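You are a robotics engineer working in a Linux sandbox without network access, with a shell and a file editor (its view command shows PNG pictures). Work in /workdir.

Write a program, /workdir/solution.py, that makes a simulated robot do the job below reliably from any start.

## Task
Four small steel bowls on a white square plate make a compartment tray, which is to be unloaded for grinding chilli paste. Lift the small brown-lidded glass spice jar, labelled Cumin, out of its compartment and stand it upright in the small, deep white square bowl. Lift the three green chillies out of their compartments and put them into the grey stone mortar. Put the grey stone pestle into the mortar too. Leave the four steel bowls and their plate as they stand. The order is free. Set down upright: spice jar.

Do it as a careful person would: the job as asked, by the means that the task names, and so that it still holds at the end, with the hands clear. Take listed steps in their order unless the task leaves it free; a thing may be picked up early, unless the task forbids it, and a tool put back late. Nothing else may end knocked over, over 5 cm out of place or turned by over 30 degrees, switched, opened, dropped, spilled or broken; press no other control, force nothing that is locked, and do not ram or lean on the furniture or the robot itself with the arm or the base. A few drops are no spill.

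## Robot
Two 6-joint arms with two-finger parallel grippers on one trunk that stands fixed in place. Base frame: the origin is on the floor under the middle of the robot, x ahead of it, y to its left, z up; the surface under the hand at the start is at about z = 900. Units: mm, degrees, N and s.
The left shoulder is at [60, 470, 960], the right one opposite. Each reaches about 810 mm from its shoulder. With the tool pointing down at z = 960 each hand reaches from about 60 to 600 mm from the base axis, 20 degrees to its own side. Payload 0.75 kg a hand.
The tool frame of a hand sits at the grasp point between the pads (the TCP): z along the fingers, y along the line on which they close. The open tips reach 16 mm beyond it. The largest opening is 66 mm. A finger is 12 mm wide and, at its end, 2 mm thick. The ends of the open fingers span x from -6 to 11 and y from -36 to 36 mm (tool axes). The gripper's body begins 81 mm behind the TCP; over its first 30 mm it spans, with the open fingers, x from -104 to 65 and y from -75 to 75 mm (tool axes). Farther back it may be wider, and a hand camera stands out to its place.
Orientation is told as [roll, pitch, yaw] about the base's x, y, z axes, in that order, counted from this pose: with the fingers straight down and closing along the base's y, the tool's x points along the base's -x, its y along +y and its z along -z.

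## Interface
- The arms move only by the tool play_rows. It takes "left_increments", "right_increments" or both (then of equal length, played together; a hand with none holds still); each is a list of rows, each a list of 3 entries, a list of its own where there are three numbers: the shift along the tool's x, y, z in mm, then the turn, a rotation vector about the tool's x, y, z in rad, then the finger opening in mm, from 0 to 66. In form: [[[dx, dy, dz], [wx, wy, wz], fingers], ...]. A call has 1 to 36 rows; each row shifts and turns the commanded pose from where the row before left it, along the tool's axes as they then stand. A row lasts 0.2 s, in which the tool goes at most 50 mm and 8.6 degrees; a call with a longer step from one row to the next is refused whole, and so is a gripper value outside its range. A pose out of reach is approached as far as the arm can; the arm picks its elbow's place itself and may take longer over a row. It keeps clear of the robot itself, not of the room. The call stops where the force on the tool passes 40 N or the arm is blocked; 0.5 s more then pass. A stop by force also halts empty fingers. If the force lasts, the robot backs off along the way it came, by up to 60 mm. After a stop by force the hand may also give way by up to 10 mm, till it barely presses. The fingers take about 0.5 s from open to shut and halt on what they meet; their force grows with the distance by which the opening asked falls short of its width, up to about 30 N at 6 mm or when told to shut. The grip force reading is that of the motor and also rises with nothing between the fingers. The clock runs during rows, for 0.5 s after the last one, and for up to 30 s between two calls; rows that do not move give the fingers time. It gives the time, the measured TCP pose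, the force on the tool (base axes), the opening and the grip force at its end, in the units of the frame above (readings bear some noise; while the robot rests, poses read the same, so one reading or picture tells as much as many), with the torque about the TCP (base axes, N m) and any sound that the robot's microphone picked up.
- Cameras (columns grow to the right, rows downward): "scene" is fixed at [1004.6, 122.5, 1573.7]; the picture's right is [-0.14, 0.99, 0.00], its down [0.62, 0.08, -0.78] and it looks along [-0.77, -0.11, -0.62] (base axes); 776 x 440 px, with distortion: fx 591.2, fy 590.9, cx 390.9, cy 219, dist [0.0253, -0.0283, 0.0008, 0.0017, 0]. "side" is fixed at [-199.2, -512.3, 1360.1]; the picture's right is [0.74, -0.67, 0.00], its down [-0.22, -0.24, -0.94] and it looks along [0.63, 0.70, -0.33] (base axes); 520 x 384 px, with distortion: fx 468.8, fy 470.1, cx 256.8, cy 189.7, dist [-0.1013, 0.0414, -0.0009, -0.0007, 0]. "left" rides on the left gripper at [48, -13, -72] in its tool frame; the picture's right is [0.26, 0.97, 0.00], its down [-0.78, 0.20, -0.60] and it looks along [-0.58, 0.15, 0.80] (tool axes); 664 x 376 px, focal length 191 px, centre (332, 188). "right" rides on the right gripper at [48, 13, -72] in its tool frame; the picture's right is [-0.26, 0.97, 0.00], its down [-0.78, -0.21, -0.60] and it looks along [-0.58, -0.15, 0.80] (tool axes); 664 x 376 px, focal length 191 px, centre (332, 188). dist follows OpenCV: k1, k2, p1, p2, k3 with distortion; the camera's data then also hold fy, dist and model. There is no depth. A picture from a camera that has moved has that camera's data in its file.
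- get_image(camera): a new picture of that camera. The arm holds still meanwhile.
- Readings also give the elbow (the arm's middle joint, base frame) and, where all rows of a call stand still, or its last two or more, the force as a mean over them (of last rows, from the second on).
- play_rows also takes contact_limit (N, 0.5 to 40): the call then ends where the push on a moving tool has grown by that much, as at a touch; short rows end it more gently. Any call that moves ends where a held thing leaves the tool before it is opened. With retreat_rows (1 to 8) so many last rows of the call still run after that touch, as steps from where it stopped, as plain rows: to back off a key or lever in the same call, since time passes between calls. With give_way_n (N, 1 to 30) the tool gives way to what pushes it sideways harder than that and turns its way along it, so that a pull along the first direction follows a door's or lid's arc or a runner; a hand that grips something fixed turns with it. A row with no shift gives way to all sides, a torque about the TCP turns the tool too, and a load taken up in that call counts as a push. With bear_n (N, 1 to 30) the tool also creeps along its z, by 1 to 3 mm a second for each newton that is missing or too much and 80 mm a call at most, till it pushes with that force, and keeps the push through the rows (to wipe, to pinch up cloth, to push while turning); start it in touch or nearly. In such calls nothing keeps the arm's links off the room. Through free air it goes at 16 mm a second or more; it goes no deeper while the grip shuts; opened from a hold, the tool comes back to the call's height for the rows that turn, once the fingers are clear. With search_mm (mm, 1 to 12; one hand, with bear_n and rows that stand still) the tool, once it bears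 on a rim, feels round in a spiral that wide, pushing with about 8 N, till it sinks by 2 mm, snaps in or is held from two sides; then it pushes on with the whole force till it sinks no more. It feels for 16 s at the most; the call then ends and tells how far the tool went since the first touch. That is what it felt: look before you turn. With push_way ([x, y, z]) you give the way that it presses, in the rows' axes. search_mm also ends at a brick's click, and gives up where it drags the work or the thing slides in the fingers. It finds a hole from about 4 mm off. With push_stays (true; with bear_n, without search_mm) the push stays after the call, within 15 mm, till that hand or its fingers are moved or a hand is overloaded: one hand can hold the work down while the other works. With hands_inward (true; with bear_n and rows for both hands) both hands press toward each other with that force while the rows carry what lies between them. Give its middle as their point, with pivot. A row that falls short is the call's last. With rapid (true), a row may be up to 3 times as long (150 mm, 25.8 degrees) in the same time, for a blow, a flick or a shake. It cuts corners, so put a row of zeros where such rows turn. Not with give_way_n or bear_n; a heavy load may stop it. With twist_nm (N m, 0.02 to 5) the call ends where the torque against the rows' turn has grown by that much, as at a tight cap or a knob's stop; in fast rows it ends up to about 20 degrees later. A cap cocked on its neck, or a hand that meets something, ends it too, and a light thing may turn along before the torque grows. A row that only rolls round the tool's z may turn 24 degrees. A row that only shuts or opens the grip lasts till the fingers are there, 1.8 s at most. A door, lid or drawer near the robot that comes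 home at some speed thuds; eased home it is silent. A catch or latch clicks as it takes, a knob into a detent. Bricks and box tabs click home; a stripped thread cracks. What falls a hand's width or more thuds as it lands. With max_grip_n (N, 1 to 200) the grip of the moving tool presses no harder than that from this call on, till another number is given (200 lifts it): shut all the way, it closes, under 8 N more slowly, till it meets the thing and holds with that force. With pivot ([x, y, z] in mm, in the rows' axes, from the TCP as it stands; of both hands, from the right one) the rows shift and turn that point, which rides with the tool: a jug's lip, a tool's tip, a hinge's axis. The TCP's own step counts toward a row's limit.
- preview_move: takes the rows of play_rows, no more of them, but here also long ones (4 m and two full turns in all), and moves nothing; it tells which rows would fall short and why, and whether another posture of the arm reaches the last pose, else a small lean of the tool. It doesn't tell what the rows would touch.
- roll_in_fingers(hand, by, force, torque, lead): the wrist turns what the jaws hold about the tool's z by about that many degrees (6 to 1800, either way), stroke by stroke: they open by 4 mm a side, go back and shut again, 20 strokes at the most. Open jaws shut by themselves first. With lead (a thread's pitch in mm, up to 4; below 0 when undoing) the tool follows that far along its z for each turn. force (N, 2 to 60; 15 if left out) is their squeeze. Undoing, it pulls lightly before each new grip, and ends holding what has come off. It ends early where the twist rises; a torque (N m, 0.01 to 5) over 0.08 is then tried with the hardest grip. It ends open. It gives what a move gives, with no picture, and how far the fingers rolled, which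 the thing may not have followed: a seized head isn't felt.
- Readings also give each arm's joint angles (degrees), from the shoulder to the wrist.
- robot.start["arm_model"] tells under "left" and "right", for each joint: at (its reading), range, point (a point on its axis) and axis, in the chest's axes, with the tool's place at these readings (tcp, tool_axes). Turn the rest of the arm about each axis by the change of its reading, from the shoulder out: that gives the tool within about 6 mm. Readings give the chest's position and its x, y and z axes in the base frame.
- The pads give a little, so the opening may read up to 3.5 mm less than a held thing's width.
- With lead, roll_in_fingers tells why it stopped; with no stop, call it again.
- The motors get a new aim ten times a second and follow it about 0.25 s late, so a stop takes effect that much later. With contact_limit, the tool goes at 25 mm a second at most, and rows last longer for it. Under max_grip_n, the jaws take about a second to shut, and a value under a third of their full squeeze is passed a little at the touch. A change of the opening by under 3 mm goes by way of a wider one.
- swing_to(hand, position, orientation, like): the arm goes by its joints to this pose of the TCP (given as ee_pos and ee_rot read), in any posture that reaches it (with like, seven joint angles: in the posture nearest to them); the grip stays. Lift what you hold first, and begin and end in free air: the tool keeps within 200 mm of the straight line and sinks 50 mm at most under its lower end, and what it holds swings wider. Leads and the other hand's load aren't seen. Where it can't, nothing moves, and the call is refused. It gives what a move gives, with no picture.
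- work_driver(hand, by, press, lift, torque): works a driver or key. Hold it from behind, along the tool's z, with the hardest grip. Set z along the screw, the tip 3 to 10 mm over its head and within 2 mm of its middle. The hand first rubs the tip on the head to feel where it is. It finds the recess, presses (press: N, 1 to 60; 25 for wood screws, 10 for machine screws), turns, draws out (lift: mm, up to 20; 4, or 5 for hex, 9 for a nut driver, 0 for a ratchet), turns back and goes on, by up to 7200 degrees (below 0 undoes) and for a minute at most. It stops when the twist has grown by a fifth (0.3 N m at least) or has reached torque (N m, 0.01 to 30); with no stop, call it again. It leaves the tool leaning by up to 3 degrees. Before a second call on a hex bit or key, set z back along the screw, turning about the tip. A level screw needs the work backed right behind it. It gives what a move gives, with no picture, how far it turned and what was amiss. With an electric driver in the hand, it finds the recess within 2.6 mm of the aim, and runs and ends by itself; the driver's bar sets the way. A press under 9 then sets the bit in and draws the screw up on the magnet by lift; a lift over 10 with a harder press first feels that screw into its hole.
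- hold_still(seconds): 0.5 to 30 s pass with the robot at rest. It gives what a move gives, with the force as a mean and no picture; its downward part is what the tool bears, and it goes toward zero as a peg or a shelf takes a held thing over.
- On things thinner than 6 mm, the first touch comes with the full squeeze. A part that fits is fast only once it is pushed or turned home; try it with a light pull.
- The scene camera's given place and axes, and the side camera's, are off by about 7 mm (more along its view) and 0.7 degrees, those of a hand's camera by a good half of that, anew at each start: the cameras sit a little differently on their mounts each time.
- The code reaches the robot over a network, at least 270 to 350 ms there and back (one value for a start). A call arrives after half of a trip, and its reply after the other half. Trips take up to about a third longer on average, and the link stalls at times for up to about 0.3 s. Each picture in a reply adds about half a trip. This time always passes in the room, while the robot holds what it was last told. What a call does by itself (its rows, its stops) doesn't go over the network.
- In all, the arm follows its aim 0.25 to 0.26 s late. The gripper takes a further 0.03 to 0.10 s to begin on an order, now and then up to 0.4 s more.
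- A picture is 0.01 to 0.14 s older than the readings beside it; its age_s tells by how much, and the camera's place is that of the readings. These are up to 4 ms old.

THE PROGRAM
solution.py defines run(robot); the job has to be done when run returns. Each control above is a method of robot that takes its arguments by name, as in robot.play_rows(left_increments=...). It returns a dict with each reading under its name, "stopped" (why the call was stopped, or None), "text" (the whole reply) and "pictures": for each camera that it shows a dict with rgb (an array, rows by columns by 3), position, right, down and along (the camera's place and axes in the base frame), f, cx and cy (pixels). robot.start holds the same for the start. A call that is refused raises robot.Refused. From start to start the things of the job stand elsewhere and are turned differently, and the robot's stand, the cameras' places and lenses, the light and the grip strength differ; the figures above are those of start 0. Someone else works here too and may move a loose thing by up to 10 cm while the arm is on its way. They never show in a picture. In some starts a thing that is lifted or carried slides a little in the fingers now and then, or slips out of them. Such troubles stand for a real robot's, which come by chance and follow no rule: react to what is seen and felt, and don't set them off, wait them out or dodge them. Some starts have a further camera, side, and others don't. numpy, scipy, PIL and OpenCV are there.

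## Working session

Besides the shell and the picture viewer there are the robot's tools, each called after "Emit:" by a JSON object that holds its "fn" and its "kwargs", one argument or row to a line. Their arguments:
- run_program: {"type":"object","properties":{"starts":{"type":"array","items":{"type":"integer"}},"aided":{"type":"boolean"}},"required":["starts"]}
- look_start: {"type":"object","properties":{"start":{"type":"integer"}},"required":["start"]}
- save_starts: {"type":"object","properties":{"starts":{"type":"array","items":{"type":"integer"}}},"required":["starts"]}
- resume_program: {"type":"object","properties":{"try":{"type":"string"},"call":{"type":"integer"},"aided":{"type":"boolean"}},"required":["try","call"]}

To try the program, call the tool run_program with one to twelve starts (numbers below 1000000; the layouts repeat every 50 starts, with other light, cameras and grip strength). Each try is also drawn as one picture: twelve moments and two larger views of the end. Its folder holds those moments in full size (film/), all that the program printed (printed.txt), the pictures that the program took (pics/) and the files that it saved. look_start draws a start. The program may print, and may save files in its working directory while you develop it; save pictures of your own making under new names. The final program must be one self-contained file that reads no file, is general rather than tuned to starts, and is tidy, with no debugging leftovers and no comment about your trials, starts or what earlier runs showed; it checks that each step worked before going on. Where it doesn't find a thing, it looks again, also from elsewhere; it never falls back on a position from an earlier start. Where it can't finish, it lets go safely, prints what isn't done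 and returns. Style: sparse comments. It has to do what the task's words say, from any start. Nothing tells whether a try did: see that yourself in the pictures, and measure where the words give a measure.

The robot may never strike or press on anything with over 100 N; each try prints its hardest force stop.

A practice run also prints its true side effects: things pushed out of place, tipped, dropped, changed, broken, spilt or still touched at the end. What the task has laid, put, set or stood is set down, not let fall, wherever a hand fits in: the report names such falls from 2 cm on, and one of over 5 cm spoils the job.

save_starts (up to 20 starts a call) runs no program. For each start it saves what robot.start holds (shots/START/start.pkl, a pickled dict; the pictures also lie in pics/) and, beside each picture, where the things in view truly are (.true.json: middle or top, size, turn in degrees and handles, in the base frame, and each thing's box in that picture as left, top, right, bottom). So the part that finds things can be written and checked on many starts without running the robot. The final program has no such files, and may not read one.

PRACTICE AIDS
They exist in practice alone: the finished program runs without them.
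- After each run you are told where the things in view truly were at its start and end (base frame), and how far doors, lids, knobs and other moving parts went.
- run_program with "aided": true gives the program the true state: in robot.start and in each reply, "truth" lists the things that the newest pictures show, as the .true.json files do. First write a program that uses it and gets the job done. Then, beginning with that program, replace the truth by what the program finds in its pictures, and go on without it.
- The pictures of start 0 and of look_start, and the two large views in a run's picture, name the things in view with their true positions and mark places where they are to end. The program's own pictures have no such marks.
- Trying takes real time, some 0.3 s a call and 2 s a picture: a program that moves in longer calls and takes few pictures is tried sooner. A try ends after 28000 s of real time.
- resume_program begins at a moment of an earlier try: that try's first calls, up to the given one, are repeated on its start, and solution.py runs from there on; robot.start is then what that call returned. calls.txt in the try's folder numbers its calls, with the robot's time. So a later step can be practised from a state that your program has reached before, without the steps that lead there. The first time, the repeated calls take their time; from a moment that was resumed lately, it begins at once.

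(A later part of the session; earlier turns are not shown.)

```bash
cd /workdir && ls -la . src dev && wc -l src/* && cat src/a_geometry.py src/b_arm.py
```

```text
.:
total 36
drwxr-xr-x  8 agent agent 4096 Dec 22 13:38 .
drwxr-xr-x 22 root  root  4096 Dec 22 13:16 ..
drwxr-xr-x  3 agent agent 4096 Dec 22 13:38 dev
drwxr-xr-x  2 agent agent 4096 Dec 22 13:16 pics
drwxr-xr-x 11 agent agent 4096 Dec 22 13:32 runs
drwxr-xr-x 22 agent agent 4096 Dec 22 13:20 shots
-rw-r--r--  1 agent agent 1146 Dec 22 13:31 solution.py
drwxr-xr-x  2 agent agent 4096 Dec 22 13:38 src
drwxr-xr-x  3 agent agent 4096 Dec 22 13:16 start0

dev:
total 231852
drwxr-xr-x 3 agent agent      4096 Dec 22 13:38 .
drwxr-xr-x 8 agent agent      4096 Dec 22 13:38 ..
drwxr-xr-x 2 agent agent      4096 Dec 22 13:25 __pycache__
-rw-r--r-- 1 agent agent      1310 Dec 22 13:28 an1.py
-rw-r--r-- 1 agent agent      2517 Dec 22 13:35 cal.py
-rw-r--r-- 1 agent agent 225557500 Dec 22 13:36 data.pkl
-rw-r--r-- 1 agent agent   2924873 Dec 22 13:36 g1.png
-rw-r--r-- 1 agent agent   2381524 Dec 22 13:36 g2.png
-rw-r--r-- 1 agent agent       470 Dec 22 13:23 grid.py
-rw-r--r-- 1 agent agent      1836 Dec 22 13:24 kin.py
-rw-r--r-- 1 agent agent   3192269 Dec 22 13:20 m1.png
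-rw-r--r-- 1 agent agent   3284368 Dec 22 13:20 m2.png
-rw-r--r-- 1 agent agent      2491 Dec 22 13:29 man.py
-rw-r--r-- 1 agent agent      2568 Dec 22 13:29 man2.py
-rw-r--r-- 1 agent agent      1540 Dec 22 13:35 mkdata.py
-rw-r--r-- 1 agent agent       439 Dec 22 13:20 mont.py
-rw-r--r-- 1 agent agent      1565 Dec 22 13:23 ov.py
-rw-r--r-- 1 agent agent       554 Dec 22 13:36 ov2.py
-rw-r--r-- 1 agent agent      2222 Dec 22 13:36 rect.py
-rw-r--r-- 1 agent agent      1565 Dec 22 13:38 t_plan.py
-rw-r--r-- 1 agent agent       766 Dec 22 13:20 tab.py

src:
total 40
drwxr-xr-x 2 agent agent 4096 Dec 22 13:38 .
drwxr-xr-x 8 agent agent 4096 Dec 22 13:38 ..
-rw-r--r-- 1 agent agent 5096 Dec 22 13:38 a_geometry.py
-rw-r--r-- 1 agent agent 7104 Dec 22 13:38 b_arm.py
-rw-r--r-- 1 agent agent 6560 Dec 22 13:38 c_eye.py
-rw-r--r-- 1 agent agent 4682 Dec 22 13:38 e_plan.py
  130 src/a_geometry.py
  144 src/b_arm.py
  123 src/c_eye.py
   87 src/e_plan.py
  484 total
"""Unload the compartment tray: jar into the square bowl, chillies and pestle into the mortar.

Lengths are in mm and angles in degrees, in the base frame unless named otherwise.
"""
from functools import cached_property
from itertools import product

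import cv2
import numpy as np
from scipy.ndimage import distance_transform_edt, map_coordinates
from scipy.spatial.transform import Rotation

COUNTER = 900.0
UP = np.array([0.0, 0.0, 1.0])
OPEN = 66.0


class Setback(Exception):
    """A step did not work out; the scene has to be looked at again."""


# ---------------------------------------------------------------- geometry

def rot(axes, angles):
    return Rotation.from_euler(axes, angles, degrees=True).as_matrix()


def spin(vector):
    return Rotation.from_rotvec(vector).as_matrix()


def norm(v):
    return np.linalg.norm(v, axis=-1)


def unit(v):
    return v / np.maximum(norm(v), 1e-9)[..., None]


def lattice(*values):
    return np.stack(np.meshgrid(*values, indexing="ij"), -1).reshape(-1, len(values)).astype(float)


def heading(azimuth, elevation=0.0):
    a, e = np.broadcast_arrays(np.radians(azimuth), np.radians(elevation))
    return np.stack([np.cos(a) * np.cos(e), np.sin(a) * np.cos(e), np.sin(e)], -1)


def frame_along(axis):
    x = unit(np.cross(UP if abs(axis[2]) < 0.9 else [0.0, 1.0, 0.0], axis))
    return np.stack([x, np.cross(axis, x), axis], -1)


def sample(image, pixels, outside=0.0):
    return map_coordinates(image, [pixels[..., 1], pixels[..., 0]], order=1, cval=outside)


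class Shape:
    """A (radius, height) outline swept round the z axis, or round a rectangle if `core` is given."""
    CELL, MARGIN = 0.5, 50.0

    def __init__(self, outline, core=(0.0, 0.0)):
        self.outline, self.core = np.array(outline, float), np.array(core, float)
        self.low, self.high = self.outline[:, 1].min(), self.outline[:, 1].max()
        self.radius = self.outline[:, 0].max() - self.core.min() + norm(self.core)
        self.origin = np.array([0.0, self.low - self.MARGIN])
        size = (self.outline.max(0) + self.MARGIN - self.origin) / self.CELL
        solid = np.zeros(size[::-1].astype(int), np.uint8)
        cv2.fillPoly(solid, [np.round((self.outline - self.origin) / self.CELL).astype(np.int32)], 1)
        field = distance_transform_edt(1 - solid) - distance_transform_edt(solid) + solid
        self.field = cv2.GaussianBlur(field * self.CELL, (0, 0), 0.8)

    def distance(self, local):
        d = np.abs(local[..., :2]) - self.core
        radius = norm(np.maximum(d, 0)) + np.minimum(d.max(-1), 0) + self.core.min()
        cells = (np.stack([radius, local[..., 2]], -1) - self.origin) / self.CELL
        inside = np.clip(cells, 0, np.array(self.field.shape[::-1]) - 1)
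        return sample(self.field, inside) + norm(cells - inside) * self.CELL

    def width_at(self, height):
        return 2 * self.CELL * np.sum(self.field[int((height - self.origin[1]) / self.CELL)] < 0)

    @cached_property
    def surface(self):
        run = np.r_[0, np.cumsum(norm(np.diff(self.outline, axis=0)))]
        at = np.union1d(run, np.arange(0, run[-1], 12.0))
        radius, height = (np.interp(at, run, column)[:, None, None] for column in self.outline.T)
        ring = heading(np.arange(15, 360, 30))
        points = ring * (radius - self.core.min()) + np.sign(ring) * np.r_[self.core, 0] + UP * height
        return points.reshape(-1, 3)


SHAPES = {
    "chilli": Shape([(0, -62), (2.5, -55), (4.3, -45), (6.2, -30), (7.7, -15), (8.6, 0), (9, 15),
                     (8.4, 38), (5, 43), (2, 45), (2, 60), (0, 60)]),
    "pestle": Shape([(0, -75.5), (9, -75.5), (12.5, -71), (13.2, -65), (13.4, -10), (13.8, 0), (16.3, 20),
                     (19.5, 48), (17.5, 60), (14, 70), (8, 75.5), (0, 75.5)]),
    "jar": Shape([(0, -51.5), (21.5, -51.5), (21.5, 21), (17, 31), (19.5, 33.5), (19.5, 51.5), (0, 51.5)]),
    "mortar": Shape([(0, 0), (42, 0), (45, 15), (58, 35), (64, 60), (63, 88), (61, 90), (51, 90), (49, 86),
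                     (44, 50), (34, 34), (20, 27), (0, 27)]),
    "bowl": Shape([(0, 0), (38, 0), (56, 53), (62, 54), (62, 57), (53, 57), (36, 6), (0, 6)], (47.5, 42)),
}


class Thing:
    """A shape at a place. A rod's own z runs to its thick end, the jar's to its lid."""

    def __init__(self, kind, centre, frame=np.eye(3), bend=(0.0, 0.0)):
        self.kind, self.shape = kind, SHAPES[kind]
        self.centre, self.frame, self.bend = np.array(centre, float), np.array(frame), np.array(bend, float)

    @property
    def axis(self):
        return self.frame[:, 2]

    def moved(self, shift, turn):
        return Thing(self.kind, shift + turn @ self.centre, turn @ self.frame, self.bend)

    def local(self, points):
        local = (points - self.centre) @ self.frame
        if self.bend.any():
            local[..., :2] -= self.bend * np.minimum(((local[..., 2:] + 8) / 50) ** 2, 2)
        return local

    def distance(self, points):
        return self.shape.distance(self.local(points))

    def surface(self):
        return self.centre + self.shape.surface @ self.frame.T


# ---------------------------------------------------------------- arms

UPPER_ARM, FOREARM, HAND, ELBOW_KINK = 305.86, 300.0, 199.74, 11.23
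JOINT_LOW = np.array([-110, -60, 31, -60, -30, -168])
JOINT_HIGH = np.array([110, 64, 150, 60, 122, 168])
JOINT_PLAY = np.array([0.1, 0.8, 0.35, 0.0, 0.3, 0.25])
JOINT_SAG = np.array([0.0, 0.3, 0.15, 0.0, 0.15, 0.0])


def hand_spheres(side, opening):
    """The gripper as spheres (x, y, z, radius) in its tool frame; the fingers lie ahead of z = -75."""
    spheres = [(54, 14 * side, -80, 12), (38, 14 * side, -88, 6), (-83, 0, -108, 30)]
    spheres += [(0, 0, z, 34) for z in (-130, -165, -200)]
    spheres += [(s * (30 - abs(y) / 5), y, z, 3) for s, y, z in product((-1, 1), range(-72, 73, 24), (-81, -103))]
    for z, back, front in ((16, -2, 7), (8, -5, 9), (0, -7, 11), (-12, -11, 14), (-28, -17, 17),
                           (-45, -23, 24), (-68, -20, 18)):
        faces = (0.09 * (16 - z), min(2 + 0.45 * (16 - z), 27))
        spheres += [(x, s * (opening / 2 + y), z, 0) for s, x, y in product((-1, 1), (back, front), faces)]
    return np.array(spheres, float)


class Arm:
    """Kinematics and motion of one arm. Joint angles are the true ones: reading plus `offset`."""

    def __init__(self, robot, name):
        self.robot, self.name = robot, name
        self.side = 1 if name == "right" else -1
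        start = robot.start
        self.shoulder = np.add(start["arm_model"][name]["point"][1], start["chest position"])
        self.offset = np.zeros(6)
        self.read(start)
        self.command = self.read_pose
        self.grip = OPEN
        self.play = np.zeros(6)
        self.trim = np.zeros(3)
        self.load = None

    def read(self, reply):
        s = self.side
        self.read_joints = np.delete(reply[self.name + "_joint angles"], 2) * [s, 1, 1, s, 1, s]
        self.read_pose = (np.array(reply[self.name + "_ee_pos"], float),
                          rot("xyz", reply[self.name + "_ee_rot"]) @ np.diag([-1.0, 1.0, -1.0]))
        self.opening = reply[self.name + "_grip_width"]

    @property
    def joints(self):
        return self.read_joints + self.offset

    @property
    def pose(self):
        return self.corrected(self.read_joints, *self.read_pose)

    def corrected(self, read_joints, position, frame):
        p0, r0 = self.forward(read_joints)
        p1, r1 = self.forward(read_joints + self.offset)
        return p1 + r1 @ r0.T @ (position - p0), r1 @ r0.T @ frame

    def chain(self, q):
        """The joints' axes, a point on each of them, and the tool's frame."""
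        waist = rot("z", q[0])
        forearm = waist @ rot("y", q[1] + q[2])
        tool = forearm @ rot("ZYZ", q[3:])
        elbow = self.shoulder + waist @ rot("y", q[1] + ELBOW_KINK) @ UP * UPPER_ARM
        wrist = elbow + forearm[:, 2] * FOREARM
        axes = [UP, waist[:, 1], waist[:, 1], forearm[:, 2], forearm @ rot("z", q[3])[:, 1], tool[:, 2]]
        return np.array(axes), np.array([self.shoulder, self.shoulder, elbow, wrist, wrist, wrist]), tool

    def forward(self, q):
        _, points, tool = self.chain(q)
        return points[-1] + tool[:, 2] * HAND, tool

    def inverse(self, position, frame):
        """Joint angles for one or many tool poses, and whether they lie within the arm's range."""
        wrist = position - frame[..., 2] * HAND - self.shoulder
        span = np.clip(norm(wrist), 50, UPPER_ARM + FOREARM - 0.01)
        waist = np.degrees(np.arctan2(wrist[..., 1], wrist[..., 0]))
        upper = np.degrees(np.arccos(unit(wrist)[..., 2])
                           - np.arccos((UPPER_ARM ** 2 + span ** 2 - FOREARM ** 2) / (2 * UPPER_ARM * span)))
        fold = np.degrees(np.arccos((span ** 2 - UPPER_ARM ** 2 - FOREARM ** 2) / (2 * UPPER_ARM * FOREARM)))
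        m = rot("zy", np.stack([-waist, -upper - fold], -1)) @ frame
        twist = (np.degrees(np.arctan2(m[..., 1, 2], m[..., 0, 2])) + 90) % 180 - 90
        m = rot("zy", np.stack([-twist, 0 * twist], -1)) @ m
        q = np.stack([waist, upper - ELBOW_KINK, fold + ELBOW_KINK, twist,
                      np.degrees(np.arctan2(m[..., 0, 2], m[..., 2, 2])),
                      np.degrees(np.arctan2(m[..., 1, 0], m[..., 1, 1]))], -1)
        return q, np.all((q > JOINT_LOW) & (q < JOINT_HIGH), -1)

    def bearing(self, point):
        d = point - self.shoulder
        return np.degrees(np.arctan2(d[..., 1], d[..., 0]))

    def raised(self, q, height):
        """The same posture swung up about the shoulder, which never leaves the arm's reach."""
        lever = norm((self.forward(q)[0] - self.shoulder)[:2])
        return q - np.degrees(height / lever) * np.eye(6)[1]

    def play_rows(self, rows, **options):
        for i in range(0, len(rows), 36):
            reply = self.robot.play_rows(**{self.name + "_increments": rows[i:i + 36]}, **options)
            self.read(reply)
            if reply["stopped"]:
                self.command, self.trim = self.read_pose, np.zeros(3)
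                return reply["stopped"]
        return None

    def set_grip(self, opening, wait=1, **options):
        self.grip = float(np.clip(opening, 0, OPEN))
        return self.play_rows([[[0, 0, 0], [0, 0, 0], self.grip]] * wait, **options)

    def move(self, *waypoints, step=36.0, free=True, **options):
        """Go through joint waypoints, leading the joints by their friction. Returns why it stopped early."""
        path = np.array([self.joints, *waypoints])
        lever = max(norm(self.forward(q)[0] - self.shoulder) for q in path)
        cost = np.radians([lever, lever, 480, 290, 290, 290])
        run = np.r_[0, np.cumsum(norm(np.diff(path, axis=0) * cost) + 1e-6)]
        count = int(np.ceil(run[-1] / step)) + 2
        pace = np.minimum(np.minimum(np.arange(count), np.arange(count)[::-1]) + 0.6, 2.5)
        marks = np.cumsum(pace) / pace.sum() * run[-1]
        rows, last = [], path[0]
        for q in np.stack([np.interp(marks, run, column) for column in path.T], -1):
            self.play = np.clip(self.play + (q - last) / 0.15, -1, 1)
            position, frame = self.forward(q - self.offset + self.play * JOINT_PLAY - JOINT_SAG)
            rows += self.rows_to(position + self.trim, frame)
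            last = q
        stopped = self.play_rows(rows + [[[0, 0, 0], [0, 0, 0], self.grip]], **options)
        if free and not stopped:
            self.trim = np.clip(self.trim + 0.8 * (self.forward(last)[0] - self.pose[0]), -20, 20)
        return stopped

    def rows_to(self, position, frame):
        start, axes = self.command
        turn = Rotation.from_matrix(axes.T @ frame).as_rotvec()
        count = int(max(norm(position - start) / 48, np.degrees(norm(turn)) / 8.3)) + 1
        self.command = position, frame
        return [[((position - start) @ axes @ spin(turn * i / count) / count).tolist(),
                 (turn / count).tolist(), self.grip] for i in range(count)]

    def settle(self, q, tolerance=2.5):
        for _ in range(3):
            if norm(self.forward(q)[0] - self.pose[0]) < tolerance:
                break
            self.move(q)
```

```bash
cd /workdir && cat src/c_eye.py src/e_plan.py dev/t_plan.py
```

```text
# ---------------------------------------------------------------- hand cameras

# Corners of a finger in the tool frame, y counted outward from its pad; the first five span its straight edges.
FINGER = np.array([(6.9, 0.1, 16), (-2.1, 0.1, 15.8), (-24.4, 6.1, -49.4), (17.2, 21.6, -29.9), (8.4, 0, 15.1),
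                   (19, 5, -36), (-20, 7, -58), (24, 6, -42), (24, 26, -42), (23, 7, -54), (23, 27, -54),
                   (18, 7, -72), (18, 27, -72), (-20, 7, -75)])
FINGER_PARTS = ([0, 1, 2, 3, 4, 5, 6], [2, 5, 6, 7, 8, 9, 10, 11, 12, 13])
FINGER_EDGES = ((3, 4, 14), (0, 1, 4), (1, 2, 14))


class Eye:
    """A hand's camera. It calibrates its arm from the room's straight edges and itself from the fingers."""

    def __init__(self, arm, room):
        self.arm, self.room = arm, room
        picture = arm.robot.start["pictures"][arm.name]
        self.lens = np.array([48.2, 12.8 * arm.side, -72.4])
        self.axes = np.array([[-0.2562 * arm.side, 0.9666, 0], [-0.7756, -0.2056 * arm.side, -0.5968],
                              [-0.5769, -0.1529 * arm.side, 0.8024]])
        self.focal, self.middle = picture["f"], np.array([picture["cx"], picture["cy"]]) - 0.5
        self.shift, self.skew = np.zeros(3), np.zeros(2)
        self.edges, self.open_pictures = [], []

    def take(self, other):
        view = View(self, self.arm.robot.get_image(camera=self.arm.name)["pictures"][self.arm.name], other)
        axes, _, tool = self.arm.chain(view.read_joints)
        self.edges.append((np.c_[axes.T, tool[:, :2]], *edge_planes(view.picture, view.clear_of_fingers(14))))
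        if view.opening > OPEN - 1 and self.arm.load is None:
            self.open_pictures.append(view.picture["rgb"].mean(2))
        return view

    def pixels(self, in_tool, shift=None):
        q = (in_tool - self.lens - (self.shift if shift is None else shift)) @ self.axes.T
        return q[..., :2] / np.maximum(q[..., 2:], 3) * self.focal + self.middle

    def calibrate_joints(self):
        arm = self.arm
        prior = np.diag(np.radians([1, 1.5, 2, 2.5, 2.5, 3, 0.25, 0.25]) ** -2.0)
        for reach in (400, 500):
            position = arm.shoulder + [reach, 0, 0]
            axes, points, _ = arm.chain(arm.inverse(position, np.diag([-1.0, 1.0, -1.0]))[0])
            lever = np.c_[np.cross(axes, position - points).T, np.zeros((3, 2))]
            prior += lever.T @ lever / 5.0 ** 2
        x = np.zeros(8)
        for slack in np.r_[np.geomspace(0.1, 0.004, 18), [0.004] * 10]:
            hessian, gradient = prior.copy(), prior @ x
            for basis, normals, noise in self.edges:
                turned = normals @ spin(basis @ x).T
                nearest = self.room.T[np.abs(turned @ self.room).argmin(1)]
                miss = np.sum(turned * nearest, 1)
                slope = np.cross(turned, nearest) @ basis
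                variance = noise ** 2 + slack ** 2
                weight = 1 / variance / (1 + miss ** 2 / variance / 2) ** 2
                hessian += (slope * weight[:, None]).T @ slope
                gradient += slope.T @ (weight * miss)
            x -= np.linalg.solve(hessian, gradient)
        arm.offset, self.skew = np.degrees(x[:6]), np.degrees(x[6:])

    def calibrate_mount(self):
        image = cv2.GaussianBlur(np.mean(self.open_pictures, 0), (0, 0), 1)
        points, tangents = [], []
        for side, (a, b, count) in product((-1, 1), FINGER_EDGES):
            corners = (FINGER + [0, (OPEN + 0.3) / 2, 0]) * [1, side, 1]
            points += list(corners[a] + np.linspace(0.1, 0.88, count)[:, None] * (corners[b] - corners[a]))
            tangents += [0.01 * side * (corners[b] - corners[a])] * count
        best = np.zeros(3)
        for span, count in ((11, 23), (1.5, 13)):
            shifts = best + lattice(*[np.linspace(-span, span, count)] * 3)[:, None]
            at = self.pixels(np.array(points), shifts)
            out = 1.5 * unit(self.pixels(np.add(points, tangents), shifts) - at)[..., ::-1] * [-1, 1]
            contrast = np.tanh((sample(image, at + out) - sample(image, at - out)) / 60)
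            best = shifts[contrast.sum(1).argmax(), 0]
        self.shift = best


def picture_axes(picture):
    return np.array([picture["right"], picture["down"], picture["along"]], float)


def edge_planes(picture, usable=None):
    """For each straight edge in a picture: the normal of its plane through the lens, and its noise."""
    grey = cv2.GaussianBlur(cv2.cvtColor(picture["rgb"], cv2.COLOR_RGB2GRAY), (0, 0), 0.6)
    detector = cv2.createLineSegmentDetector(cv2.LSD_REFINE_STD, 1.0, 0.6, 0.6)
    found = detector.detect(cv2.resize(grey, None, fx=1.5, fy=1.5, interpolation=cv2.INTER_CUBIC))[0]
    if found is None:
        return np.zeros((0, 3)), np.zeros(0)
    ends = (found.reshape(-1, 2, 2).astype(float) + 0.5) / 1.5
    length = norm(ends[:, 0] - ends[:, 1])
    keep = length > 10
    if usable is not None:
        keep &= sample(usable, ends.mean(1)) > 0.5
    matrix = np.array([[picture["f"], 0, picture["cx"]], [0, picture.get("fy", picture["f"]), picture["cy"]],
                       [0, 0, 1]], float)
    flat = cv2.undistortPoints(ends.reshape(-1, 1, 2), matrix, np.array(picture.get("dist", [0] * 5), float))
    rays = np.insert(flat.reshape(-1, 2, 2), 2, 1.0, axis=2)[keep] @ picture_axes(picture)
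    return unit(np.cross(rays[:, 0], rays[:, 1])), np.hypot(0.35 / length[keep], 0.003)


def room_frame(picture):
    """The directions of the room's walls, from a fixed camera; within its error they count as square."""
    normals, noise = edge_planes(picture)
    angles = np.arange(-45, 45, 0.25)
    miss = np.minimum(np.abs(heading(angles) @ normals.T), np.abs(heading(angles + 90) @ normals.T))
    angle = angles[(np.exp(-(miss / 0.02) ** 2) / noise).sum(1).argmax()]
    return rot("z", angle if abs(angle) > 2.5 else 0.0)


class View:
    """A hand camera's picture, placed by the latest calibration."""

    def __init__(self, eye, picture, other):
        self.eye, self.picture = eye, picture
        self.read_joints, self.opening = eye.arm.read_joints, eye.arm.opening
        self.size = picture["rgb"].shape[:2]

    def clear_of_fingers(self, margin):
        mask = np.ones(self.size, np.float32)
        for side, part in product((-1, 1), FINGER_PARTS):
            corners = self.eye.pixels((FINGER[part] + [0, self.opening / 2, 0]) * [1, side, 1])
            cv2.fillConvexPoly(mask, cv2.convexHull(np.round(corners).astype(np.int32)), 0)
        return cv2.erode(mask, np.ones((2 * margin + 1,) * 2, np.uint8))


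# ---------------------------------------------------------------- planning

CLUTTER = COUNTER + 45  # low dishes may stand anywhere, so only fingers go beneath this height
STATIONS = {"chilli": (-20, -13, -5, 5), "pestle": (-30, -20, -10), "jar": (12, 0)}
DEPTH = {"chilli": 6.0, "pestle": 3.0, "jar": 4.0}


def clearance(spheres, positions, frames, obstacles):
    """The least gap between the hand, at each of the given tool poses, and its surroundings."""
    points = positions[:, None] + spheres[:, :3] @ frames.transpose(0, 2, 1)
    gaps = points[..., 2] - np.where(spheres[:, 2] < -75, CLUTTER, COUNTER - 10)
    for thing in obstacles:
        near = norm(points - thing.centre) < thing.shape.radius + thing.shape.high + 60
        gaps[near] = np.minimum(gaps[near], thing.distance(points[near]))
    return (gaps - spheres[:, 3]).min(1)


def gape(kind, station):
    return min(OPEN, SHAPES[kind].width_at(station) + (20 if kind == "chilli" else 28))


def holds(arm, kind, centres, axes, costs, station, obstacles, tilts, leans=(0,), slant=None):
    """All sound ways for the hand to hold a rod at the given poses, as (cost, slant, joints, pose index).

    The slant is the angle from the tool's x to the rod's axis, toward the tool's z.
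    """
    index, tilt, lean, flip = lattice(np.arange(len(centres)), tilts, leans, (-1, 1)).T
    index = index.astype(int)
    axis = axes[index]
    point = centres[index] + station * axis
    bearing = arm.bearing(point)
    z = unit(heading(bearing, tilt - 90) + np.tan(np.radians(lean))[:, None] * heading(bearing + 90))
    y = flip[:, None] * unit(np.cross(z, axis) + 1e-9)
    x = np.cross(y, z)
    angle = np.degrees(np.arctan2(np.sum(axis * z, 1), np.sum(axis * x, 1)))
    frame = np.stack([x, y, z], -1)
    spheres = hand_spheres(arm.side, gape(kind, station))
    position = point - 2 * x - DEPTH[kind] * z
    tips = position[:, 2] + (frame[:, 2] @ spheres[spheres[:, 2] > 7, :3].T).min(1)
    shortfall = np.maximum(COUNTER + 2 - tips, 0)
    position = position + shortfall[:, None] * UP
    q, keep = arm.inverse(position, frame)
    keep &= (shortfall < 6) & (np.abs(np.sum(axis * z, 1)) < 0.87)
    if slant is not None:
        keep &= np.abs((angle - slant + 180) % 360 - 180) < 1.5
    gap = clearance(spheres, position[keep], frame[keep], obstacles)
    cost = (costs[index] + shortfall + (q[:, 3] / 15) ** 2 + (np.maximum(45 - q[:, 2], 0) / 5) ** 2
            + (q[:, 5] / 90) ** 2 + (y[:, 2] / 0.15) ** 2)[keep] + 0.4 * np.maximum(12 - gap, 0) ** 2
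    return [values[gap > 3] for values in (cost, angle[keep], q[keep], index[keep])]


def goals(arm, kind, target, aside=0.0):
    """Poses (centres, axes, costs) in which a thing may be let go in its container."""
    if kind == "jar":
        return target.centre[None] + UP * 57.0, UP[None], np.zeros(1)
    bearing = arm.bearing(target.centre)
    if kind == "chilli":
        slope, swing, ahead, lift = lattice((60, 66, 72, 78), (-30, -15, 0, 15, 30), (-16, -8, 0, 8), (0, 6, 12, 18)).T
        reach, rest, cost = 60.0, 30.0, (ahead / 8) ** 2
    else:
        slope, swing, ahead, lift = lattice((50, 55, 60, 66, 72), (-30, -15, 0, 15, 30), (-12, -6), (0, 6, 12)).T
        reach, rest, cost = 52.0, 56.0, ((ahead + 12) / 6) ** 2
    axes = -heading(bearing + swing, slope)
    foot = (target.centre + ahead[:, None] * heading(bearing + swing) + aside * heading(bearing + 90)
            + (rest + lift)[:, None] * UP)
    centres = foot - reach * axes
    return centres, axes, cost + 0.8 * (centres[:, 2] - centres[:, 2].min())


def plan_transfer(arm, thing, places, obstacles):
    """The best grasp that also allows one of the places: (cost, station, slant, pick joints, place joints)."""
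    best = None
    for rank, station in enumerate(STATIONS[thing.kind]):
        pick_cost, pick_slant, pick_q, _ = holds(arm, thing.kind, thing.centre[None], thing.axis[None], np.zeros(1),
                                                 station, obstacles, np.arange(-30, 80, 4), np.arange(-24, 25, 6))
        put_cost, put_slant, put_q, _ = holds(arm, thing.kind, *places, station, obstacles, np.arange(-10, 92, 4))
        if not len(pick_cost) or not len(put_cost):
            continue
        mismatch = np.abs((pick_slant[:, None] - put_slant + 180) % 360 - 180)
        oblique = (np.sin(np.radians(pick_slant)) / 0.3) ** 2
        total = np.where(mismatch < 2.5, (pick_cost + oblique)[:, None] + put_cost + rank, np.inf)
        i, j = np.unravel_index(total.argmin(), total.shape)
        if total[i, j] < (best[0] if best else np.inf):
            best = total[i, j], station, pick_slant[i], pick_q[i], put_q[j]
    return best

import sys,pickle,json,time,types
exec(''.join(open(f'src/{n}.py').read() for n in('a_geometry','b_arm','c_eye','e_plan')))
np.set_printoptions(suppress=True,linewidth=200,precision=1)
KIND={'spice jar':'jar','square bowl':'bowl','chilli':'chilli','mortar':'mortar','pestle':'pestle'}
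def things(T):
    out=[]
    for t in T:
        k=KIND.get(t['name'])
        if k in('chilli','pestle'): out.append(Thing(k,t['centre'],frame_along(heading(t['yaw']))))
        elif k=='jar': out.append(Thing(k,np.add(t['centre'],[0,0,1.5])))
        elif k: out.append(Thing(k,t['centre'][:2]+[900],rot('z',t['yaw'])))
    return out
for s in map(int,sys.argv[1:]):
    st=pickle.load(open(f'shots/{s}/start.pkl','rb')); rb=types.SimpleNamespace(start=st)
    A={h:Arm(rb,h) for h in('left','right')}
    W=things(json.load(open(f'shots/{s}/pics/000_scene.true.json'))['things'])
    get=lambda k:[t for t in W if t.kind==k]
    print('==',s,room_frame(st['pictures']['scene'])[0],norm((get('mortar')[0].centre-A['right'].shoulder)[:2]).round())
    for t in get('jar')+sorted(get('chilli'),key=lambda t:-t.centre[1])+get('pestle'):
        W.remove(t)
        for h,a in A.items():
            t0=time.time(); b=plan_transfer(a,t,goals(a,t.kind,get('bowl' if t.kind=='jar' else 'mortar')[0]),W)
            if b: print(t.kind,h,'cost %.1f st %d slant %.0f'%b[:3],b[3].round(),b[4].round(),'tilt',*[(180-q[1]-q[2]-q[4]).round() for q in b[3:]],a.forward(b[4])[0][2].round(),round(time.time()-t0,1))
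        if t.kind=='jar': W.append(Thing('jar',get('bowl')[0].centre+UP*57))
```

View /workdir/start0/pics/000_scene.png

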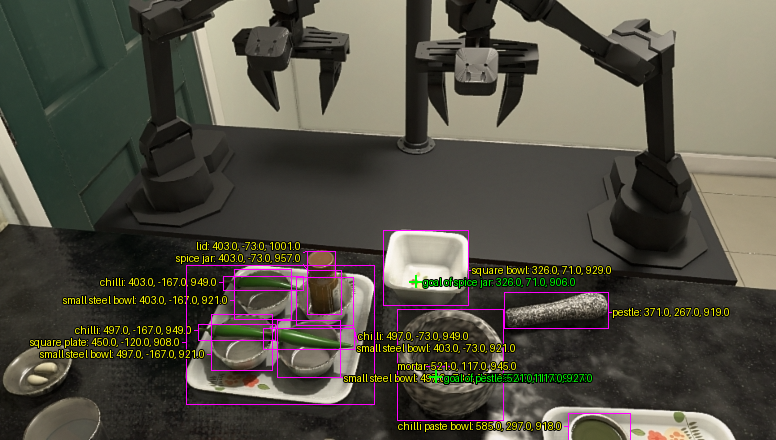

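```bash
cd /workdir && cat dev/mkdata.py dev/grid.py dev/ov2.py solution.py; ls runs/005_start0 runs/005_start0/film; python3 -c "
import json
T=json.load(open('shots/0/pics/000_scene.true.json'))
for t in T['things']: print(t)
"
```

```text
from cal import *
V=np.array([[6.9,.1,16],[-2.1,.1,15.8],[-24.4,6.1,-49.4],[17.2,21.6,-29.9],[8.4,0,15.1]])
def jac(h,q):
    a,o=axes(h,q); p,R=fk(h,q); return np.c_[a.T,R[:,:2]],np.c_[np.cross(a,p-o).T,np.zeros((3,2))]
def calib(h,D):
    H0=np.diag(1/np.radians([1,1.5,2,2.5,2.5,3,.25,.25])**2)
    for r in(400,500):
        p=SH[h]+[r,0,0]; J=jac(h,ik(h,p,radial(h,p,0)))[1]; H0+=J.T@J/5**2
    x=np.zeros(8)
    for tol in [.08,.06,.04,.03,.02,.015,.01,.007]+[.004]*20:
        H=H0.copy(); g=H0@x
        for q,n,sig in D:
            B=jac(h,q)[0]; m=n@Rot.from_rotvec(B@x).as_matrix().T; k=np.abs(m).argmin(1); e=m[np.arange(len(m)),k]
            J=np.cross(m,np.eye(3)[k])@B; v=sig**2+tol**2; w=1/v/(1+e*e/v/2)**2
            H+=(J*w[:,None]).T@J; g+=J.T@(w*e)
        x=x-np.linalg.solve(H,g)
    return np.degrees(x)
out=[]
for s in(1,3,8,11,16):
    st,log=pickle.load(open(f'runs/003_start{s}/log.pkl','rb'))
    for h in('right','left'):
        L=[e for e in log if h in e['pics']]
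        x=calib(h,[(joints(e['r'],h),*lines(e['pics'][h],fmask(h,e['r'][h+'_grip_width']))) for e in L])
        d,_=fitmount(h,meanimgs(log,h),V); print(s,h,x,d)
        for e in L:
            c=e['pics'][h]; q=joints(e['r'],h); p0,R0=fk(h,q); p,R=fk(h,q+x[:6]); C=R@R0.T
            M=np.array([c['right'],c['down'],c['along']])@(R@rot('xy',x[6:])@R0.T).T
            out.append(dict(s=s,h=h,q=q,rgb=c['rgb'],c=p+C@(c['position']-p0)+R@d,M=M,p=p,R=R,g=e['r'][h+'_grip_width'],truth=e['truth']))
pickle.dump(out,open('dev/data.pkl','wb'))
import sys,cv2,numpy as np,os
out=sys.argv[1]; cols=int(sys.argv[2]); sc=float(sys.argv[3])
ims=[]
for f in sys.argv[4:]:
    im=cv2.imread(f)
    im=cv2.resize(im,(int(664*sc),int(376*sc)),interpolation=cv2.INTER_CUBIC if sc>1 else cv2.INTER_AREA)
    cv2.putText(im,os.path.basename(f)[:-4],(5,18),0,0.55,(0,255,255),1)
    ims.append(im)
while len(ims)%cols: ims.append(ims[0]*0)
cv2.imwrite(out,np.vstack([np.hstack(ims[i:i+cols]) for i in range(0,len(ims),cols)]))
from ov import *
D=pickle.load(open('dev/data.pkl','rb')); ims=[]
for i in map(int,sys.argv[1:]):
    e=D[i]; c=dict(position=e['c'],right=e['M'][0],down=e['M'][1],along=e['M'][2],f=191.2,cx=332,cy=188)
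    im=cv2.resize(e['rgb'][:,:,::-1],None,fx=1.2,fy=1.2)
    for u in proj(c,shapes(e['truth']))*1.2:
        if abs(u).max()<2000: im[int(u[1])%451,int(u[0])%797]=(255,0,255) if 0<u[1]<451 and 0<u[0]<797 else im[int(u[1])%451,int(u[0])%797]
    ims.append(im)
cv2.imwrite('dev/g1.png',np.vstack([np.hstack(ims[i:i+2]) for i in range(0,len(ims),2)]))
import sys,pickle,numpy as np
sys.path.insert(0,'/workdir/dev')
from kin import *
def run(robot):
    r=robot.start; log=[]
    Q={h:ik(h,*pose(r,h)) for h in('left','right')}
    def go(h,p,tilt,roll,g=66,pic=None,R=None):
        p=np.array(p,float); q=ik(h,p,radial(h,p,tilt,roll) if R is None else R)
        rows=rows_of(jpath(h,Q[h],q),g)+[[[0,0,0],[0,0,0],g]]
        for i in range(0,len(rows),36): r=robot.play_rows(**{h+'_increments':rows[i:i+36]})
        e=dict(h=h,q0=Q[h],q=q,r=r,pics={}); Q[h]=q
        if r['stopped']: print(r['stopped'])
        for c in ([h] if pic is None else pic):
            im=robot.get_image(camera=c); e['pics'].update(im['pictures']); e['truth']=im['truth']
        log.append(e)
    go('right',(380,-130,1130),0,45,pic=[])
    go('left',(310,50,1140),60,0,g=66,pic=[])
    for g in (66,16):
        for roll in (-170,-125,-80,-35,10,55,100,145)[::1 if g==66 else -1]: go('right',(380,-130,1130),0,roll,g=g,pic=['left','scene','right'])
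    go('left',(300,400,1170),0,0,pic=[])
    for g in (66,50,35,20,0): go('right',(450,-300,1200),70,0,g=g)
    pickle.dump((robot.start,log),open('log.pkl','wb'))
runs/005_start0:
calls.txt
film
film.png
log.pkl
pics
printed.txt
solution.py

runs/005_start0/film:
00_0s.png
01_13s.png
02_18s.png
03_26s.png
04_34s.png
05_42s.png
06_45s.png
07_54s.png
08_62s.png
09_70s.png
10_86s.png
11_94s.png
{'name': 'spice jar', 'centre': [403.0, -73.0, 957.0], 'size': [43.0, 43.0, 100.0], 'yaw': -90.0, 'tilt': 0, 'foot_top_z': [907.0, 1007.0], 'box': [307, 270, 341, 314]}
{'name': 'square bowl', 'centre': [326.0, 71.0, 929.0], 'size': [135.0, 124.0, 57.0], 'yaw': 1.0, 'tilt': 0, 'foot_top_z': [900.0, 957.0], 'box': [383, 230, 468, 305]}
{'name': 'chilli', 'centre': [403.0, -167.0, 949.0], 'size': [123.0, 18.0, 20.0], 'yaw': -90.0, 'tilt': 0, 'foot_top_z': [939.0, 959.0], 'box': [223, 276, 303, 290]}
{'name': 'mortar', 'centre': [521.0, 117.0, 945.0], 'size': [130.0, 127.0, 90.0], 'yaw': -89.0, 'tilt': 0, 'foot_top_z': [900.0, 990.0], 'box': [397, 309, 503, 420]}
{'name': 'chilli', 'centre': [497.0, -73.0, 949.0], 'size': [124.0, 19.0, 22.0], 'yaw': -90.0, 'tilt': 1, 'foot_top_z': [938.0, 961.0], 'box': [263, 328, 354, 349]}
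{'name': 'chilli', 'centre': [497.0, -167.0, 949.0], 'size': [123.0, 18.0, 18.0], 'yaw': -90.0, 'tilt': 1, 'foot_top_z': [939.0, 958.0], 'box': [198, 324, 275, 340]}
{'name': 'pestle', 'centre': [371.0, 267.0, 919.0], 'size': [151.0, 39.0, 39.0], 'yaw': 107.0, 'tilt': 0, 'foot_top_z': [900.0, 939.0], 'handles': [[380.0, 238.0, 916.0]], 'box': [504, 292, 608, 328]}
{'name': 'lid', 'centre': [403.0, -73.0, 1001.0], 'size': [39.0, 39.0, 18.0], 'yaw': -90.0, 'tilt': 0, 'foot_top_z': [992.0, 1010.0], 'box': [307, 251, 335, 277]}
{'name': 'small steel bowl', 'centre': [403.0, -167.0, 921.0], 'size': [80.0, 76.0, 37.0], 'yaw': -90.0, 'tilt': 0, 'foot_top_z': [903.0, 940.0], 'box': [234, 269, 291, 319]}
{'name': 'small steel bowl', 'centre': [403.0, -73.0, 921.0], 'size': [80.0, 76.0, 37.0], 'yaw': -90.0, 'tilt': 0, 'foot_top_z': [903.0, 940.0], 'box': [296, 277, 353, 325]}
{'name': 'square plate', 'centre': [450.0, -120.0, 908.0], 'size': [227.0, 239.0, 17.0], 'yaw': -90.0, 'tilt': 0, 'foot_top_z': [900.0, 917.0], 'box': [186, 265, 374, 404]}
{'name': 'small steel bowl', 'centre': [497.0, -167.0, 921.0], 'size': [80.0, 76.0, 37.0], 'yaw': -90.0, 'tilt': 0, 'foot_top_z': [903.0, 940.0], 'box': [211, 314, 272, 370]}
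{'name': 'small steel bowl', 'centre': [497.0, -73.0, 921.0], 'size': [80.0, 76.0, 37.0], 'yaw': -90.0, 'tilt': 0, 'foot_top_z': [903.0, 940.0], 'box': [277, 320, 340, 377]}
{'name': 'chilli paste bowl', 'centre': [585.0, 297.0, 918.0], 'size': [66.0, 63.0, 31.0], 'yaw': -90.0, 'tilt': 0, 'foot_top_z': [903.0, 934.0], 'box': [568, 413, 630, 444]}
```

```bash
cd /workdir && python3 -c "
import json,glob,pickle
seen={}
for f in glob.glob('shots/0/pics/*.true.json'):
    for t in json.load(open(f))['things']: seen[(t['name'],tuple(t.get('centre',t.get('top',[]))))]=t
st,log=pickle.load(open('runs/005_start0/log.pkl','rb'))
for e in log:
    for t in e.get('truth',[]): seen[(t['name'],tuple(t.get('centre',t.get('top',[]))))]=t
for k,t in sorted(seen.items()): print(k,t.get('size'),t.get('foot_top_z'))
for s in range(20):
    st=pickle.load(open(f'shots/{s}/start.pkl','rb')); print(s,st['left_ee_pos'],st['left_ee_rot'],st['right_ee_pos'],st['right_ee_rot'],list(st['pictures']), st['pictures']['left']['rgb'].shape,st['pictures']['left']['f'])
"
```

```text
('chilli', (403.0, -167.0, 949.0)) [123.0, 18.0, 20.0] [939.0, 959.0]
('chilli', (497.0, -167.0, 949.0)) [123.0, 18.0, 18.0] [939.0, 958.0]
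('chilli', (497.0, -73.0, 949.0)) [124.0, 19.0, 22.0] [938.0, 961.0]
('chilli paste bowl', (585.0, 297.0, 918.0)) [66.0, 63.0, 31.0] [903.0, 934.0]
('garlic bowl', (570.0, -430.0, 912.0)) [80.0, 76.0, 23.0] [900.0, 923.0]
('lid', (403.0, -73.0, 1001.0)) [39.0, 39.0, 18.0] [992.0, 1010.0]
('mortar', (521.0, 117.0, 945.0)) [130.0, 127.0, 90.0] [900.0, 990.0]
('peeled garlic clove', (560.0, -429.0, 908.0)) None None
('peeled garlic clove', (580.0, -431.0, 908.0)) None None
('pestle', (371.0, 267.0, 919.0)) [151.0, 39.0, 39.0] [900.0, 939.0]
('small steel bowl', (403.0, -167.0, 921.0)) [80.0, 76.0, 37.0] [903.0, 940.0]
('small steel bowl', (403.0, -73.0, 921.0)) [80.0, 76.0, 37.0] [903.0, 940.0]
('small steel bowl', (497.0, -167.0, 921.0)) [80.0, 76.0, 37.0] [903.0, 940.0]
('small steel bowl', (497.0, -73.0, 921.0)) [80.0, 76.0, 37.0] [903.0, 940.0]
('spice jar', (403.0, -73.0, 957.0)) [43.0, 43.0, 100.0] [907.0, 1007.0]
('square bowl', (326.0, 71.0, 929.0)) [135.0, 124.0, 57.0] [900.0, 957.0]
('square plate', (450.0, -120.0, 908.0)) [227.0, 239.0, 17.0] [900.0, 917.0]
('steel tumbler', (694.0, -287.0, 953.0)) [74.0, 74.0, 105.0] [900.0, 1005.0]
0 [269.3, 109.2, 1176.3] [0.6, 0.3, 0.0] [261.2, -126.8, 1176.5] [-0.6, 0.3, 0.1] ['scene', 'right', 'left', 'side'] (376, 664, 3) 191.2
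1 [300.4, 469.7, 1172.4] [0.1, 0.3, 0.0] [301.2, -186.7, 1176.6] [-0.5, 0.4, 0.1] ['scene', 'right', 'left', 'side'] (376, 664, 3) 191.2
2 [300.5, 469.8, 1174.5] [0.0, 0.4, 0.2] [294.6, -197.9, 1177.0] [-0.5, 0.3, 0.0] ['scene', 'right', 'left', 'side'] (376, 664, 3) 191.2
3 [270.5, 106.9, 1176.7] [0.5, 0.2, 0.0] [262.5, -123.9, 1176.9] [-0.6, 0.2, 0.0] ['scene', 'right', 'left', 'side'] (376, 664, 3) 191.2
4 [301.0, 470.1, 1173.8] [-0.1, 0.4, -0.1] [262.9, -122.9, 1176.9] [-0.5, 0.3, 0.1] ['scene', 'right', 'left', 'side'] (376, 664, 3) 191.2
5 [300.5, 470.1, 1173.0] [0.1, 0.4, 0.1] [263.6, -122.2, 1176.0] [-0.6, 0.3, 0.1] ['scene', 'right', 'left', 'side'] (376, 664, 3) 191.2
6 [300.7, 470.1, 1172.8] [-0.1, 0.3, 0.0] [264.1, -120.8, 1176.0] [-0.7, 0.3, 0.0] ['scene', 'right', 'left', 'side'] (376, 664, 3) 191.2
7 [300.7, 470.0, 1173.4] [-0.1, 0.4, 0.0] [256.8, -134.8, 1177.1] [-0.6, 0.3, 0.1] ['scene', 'right', 'left', 'side'] (376, 664, 3) 191.2
8 [300.5, 469.9, 1172.9] [0.1, 0.4, 0.1] [256.0, -137.2, 1177.1] [-0.6, 0.3, 0.1] ['scene', 'right', 'left', 'side'] (376, 664, 3) 191.2
9 [300.4, 470.5, 1174.5] [0.0, 0.4, 0.1] [301.8, -185.5, 1177.5] [-0.4, 0.3, 0.0] ['scene', 'right', 'left', 'side'] (376, 664, 3) 191.2
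10 [269.2, 108.2, 1176.3] [0.6, 0.4, -0.1] [262.1, -123.4, 1176.5] [-0.6, 0.3, 0.1] ['scene', 'right', 'left', 'side'] (376, 664, 3) 191.2
11 [300.5, 469.9, 1174.1] [-0.1, 0.2, 0.1] [286.0, -209.7, 1176.7] [-0.5, 0.4, 0.0] ['scene', 'right', 'left', 'side'] (376, 664, 3) 191.2
12 [300.7, 470.1, 1175.7] [-0.1, 0.4, -0.2] [292.9, -199.5, 1177.6] [-0.4, 0.1, 0.1] ['scene', 'right', 'left', 'side'] (376, 664, 3) 191.2
13 [300.7, 469.7, 1174.2] [0.1, 0.4, 0.1] [262.2, -124.8, 1176.9] [-0.5, 0.3, 0.0] ['scene', 'right', 'left', 'side'] (376, 664, 3) 191.2
14 [300.2, 469.6, 1173.6] [0.1, 0.4, 0.1] [304.4, -181.5, 1176.9] [-0.4, 0.3, 0.2] ['scene', 'right', 'left', 'side'] (376, 664, 3) 191.2
15 [300.4, 470.2, 1173.6] [0.0, 0.5, -0.1] [296.2, -195.3, 1177.2] [-0.4, 0.4, 0.0] ['scene', 'right', 'left', 'side'] (376, 664, 3) 191.2
16 [266.5, 114.6, 1176.8] [0.5, 0.4, -0.2] [267.2, -112.7, 1176.6] [-0.5, 0.4, 0.2] ['scene', 'right', 'left', 'side'] (376, 664, 3) 191.2
17 [261.5, 126.9, 1177.0] [0.5, 0.2, 0.0] [300.4, -470.6, 1157.9] [-0.1, 0.4, 0.0] ['scene', 'right', 'left', 'side'] (376, 664, 3) 191.2
18 [301.0, 469.8, 1174.8] [0.1, 0.3, -0.2] [283.0, -307.8, 1178.4] [-0.2, 0.3, 0.1] ['scene', 'right', 'left', 'side'] (376, 664, 3) 191.2
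19 [300.9, 470.4, 1174.9] [0.0, 0.4, -0.1] [270.9, -228.6, 1177.5] [-0.5, 0.2, 0.1] ['scene', 'right', 'left', 'side'] (376, 664, 3) 191.2
```

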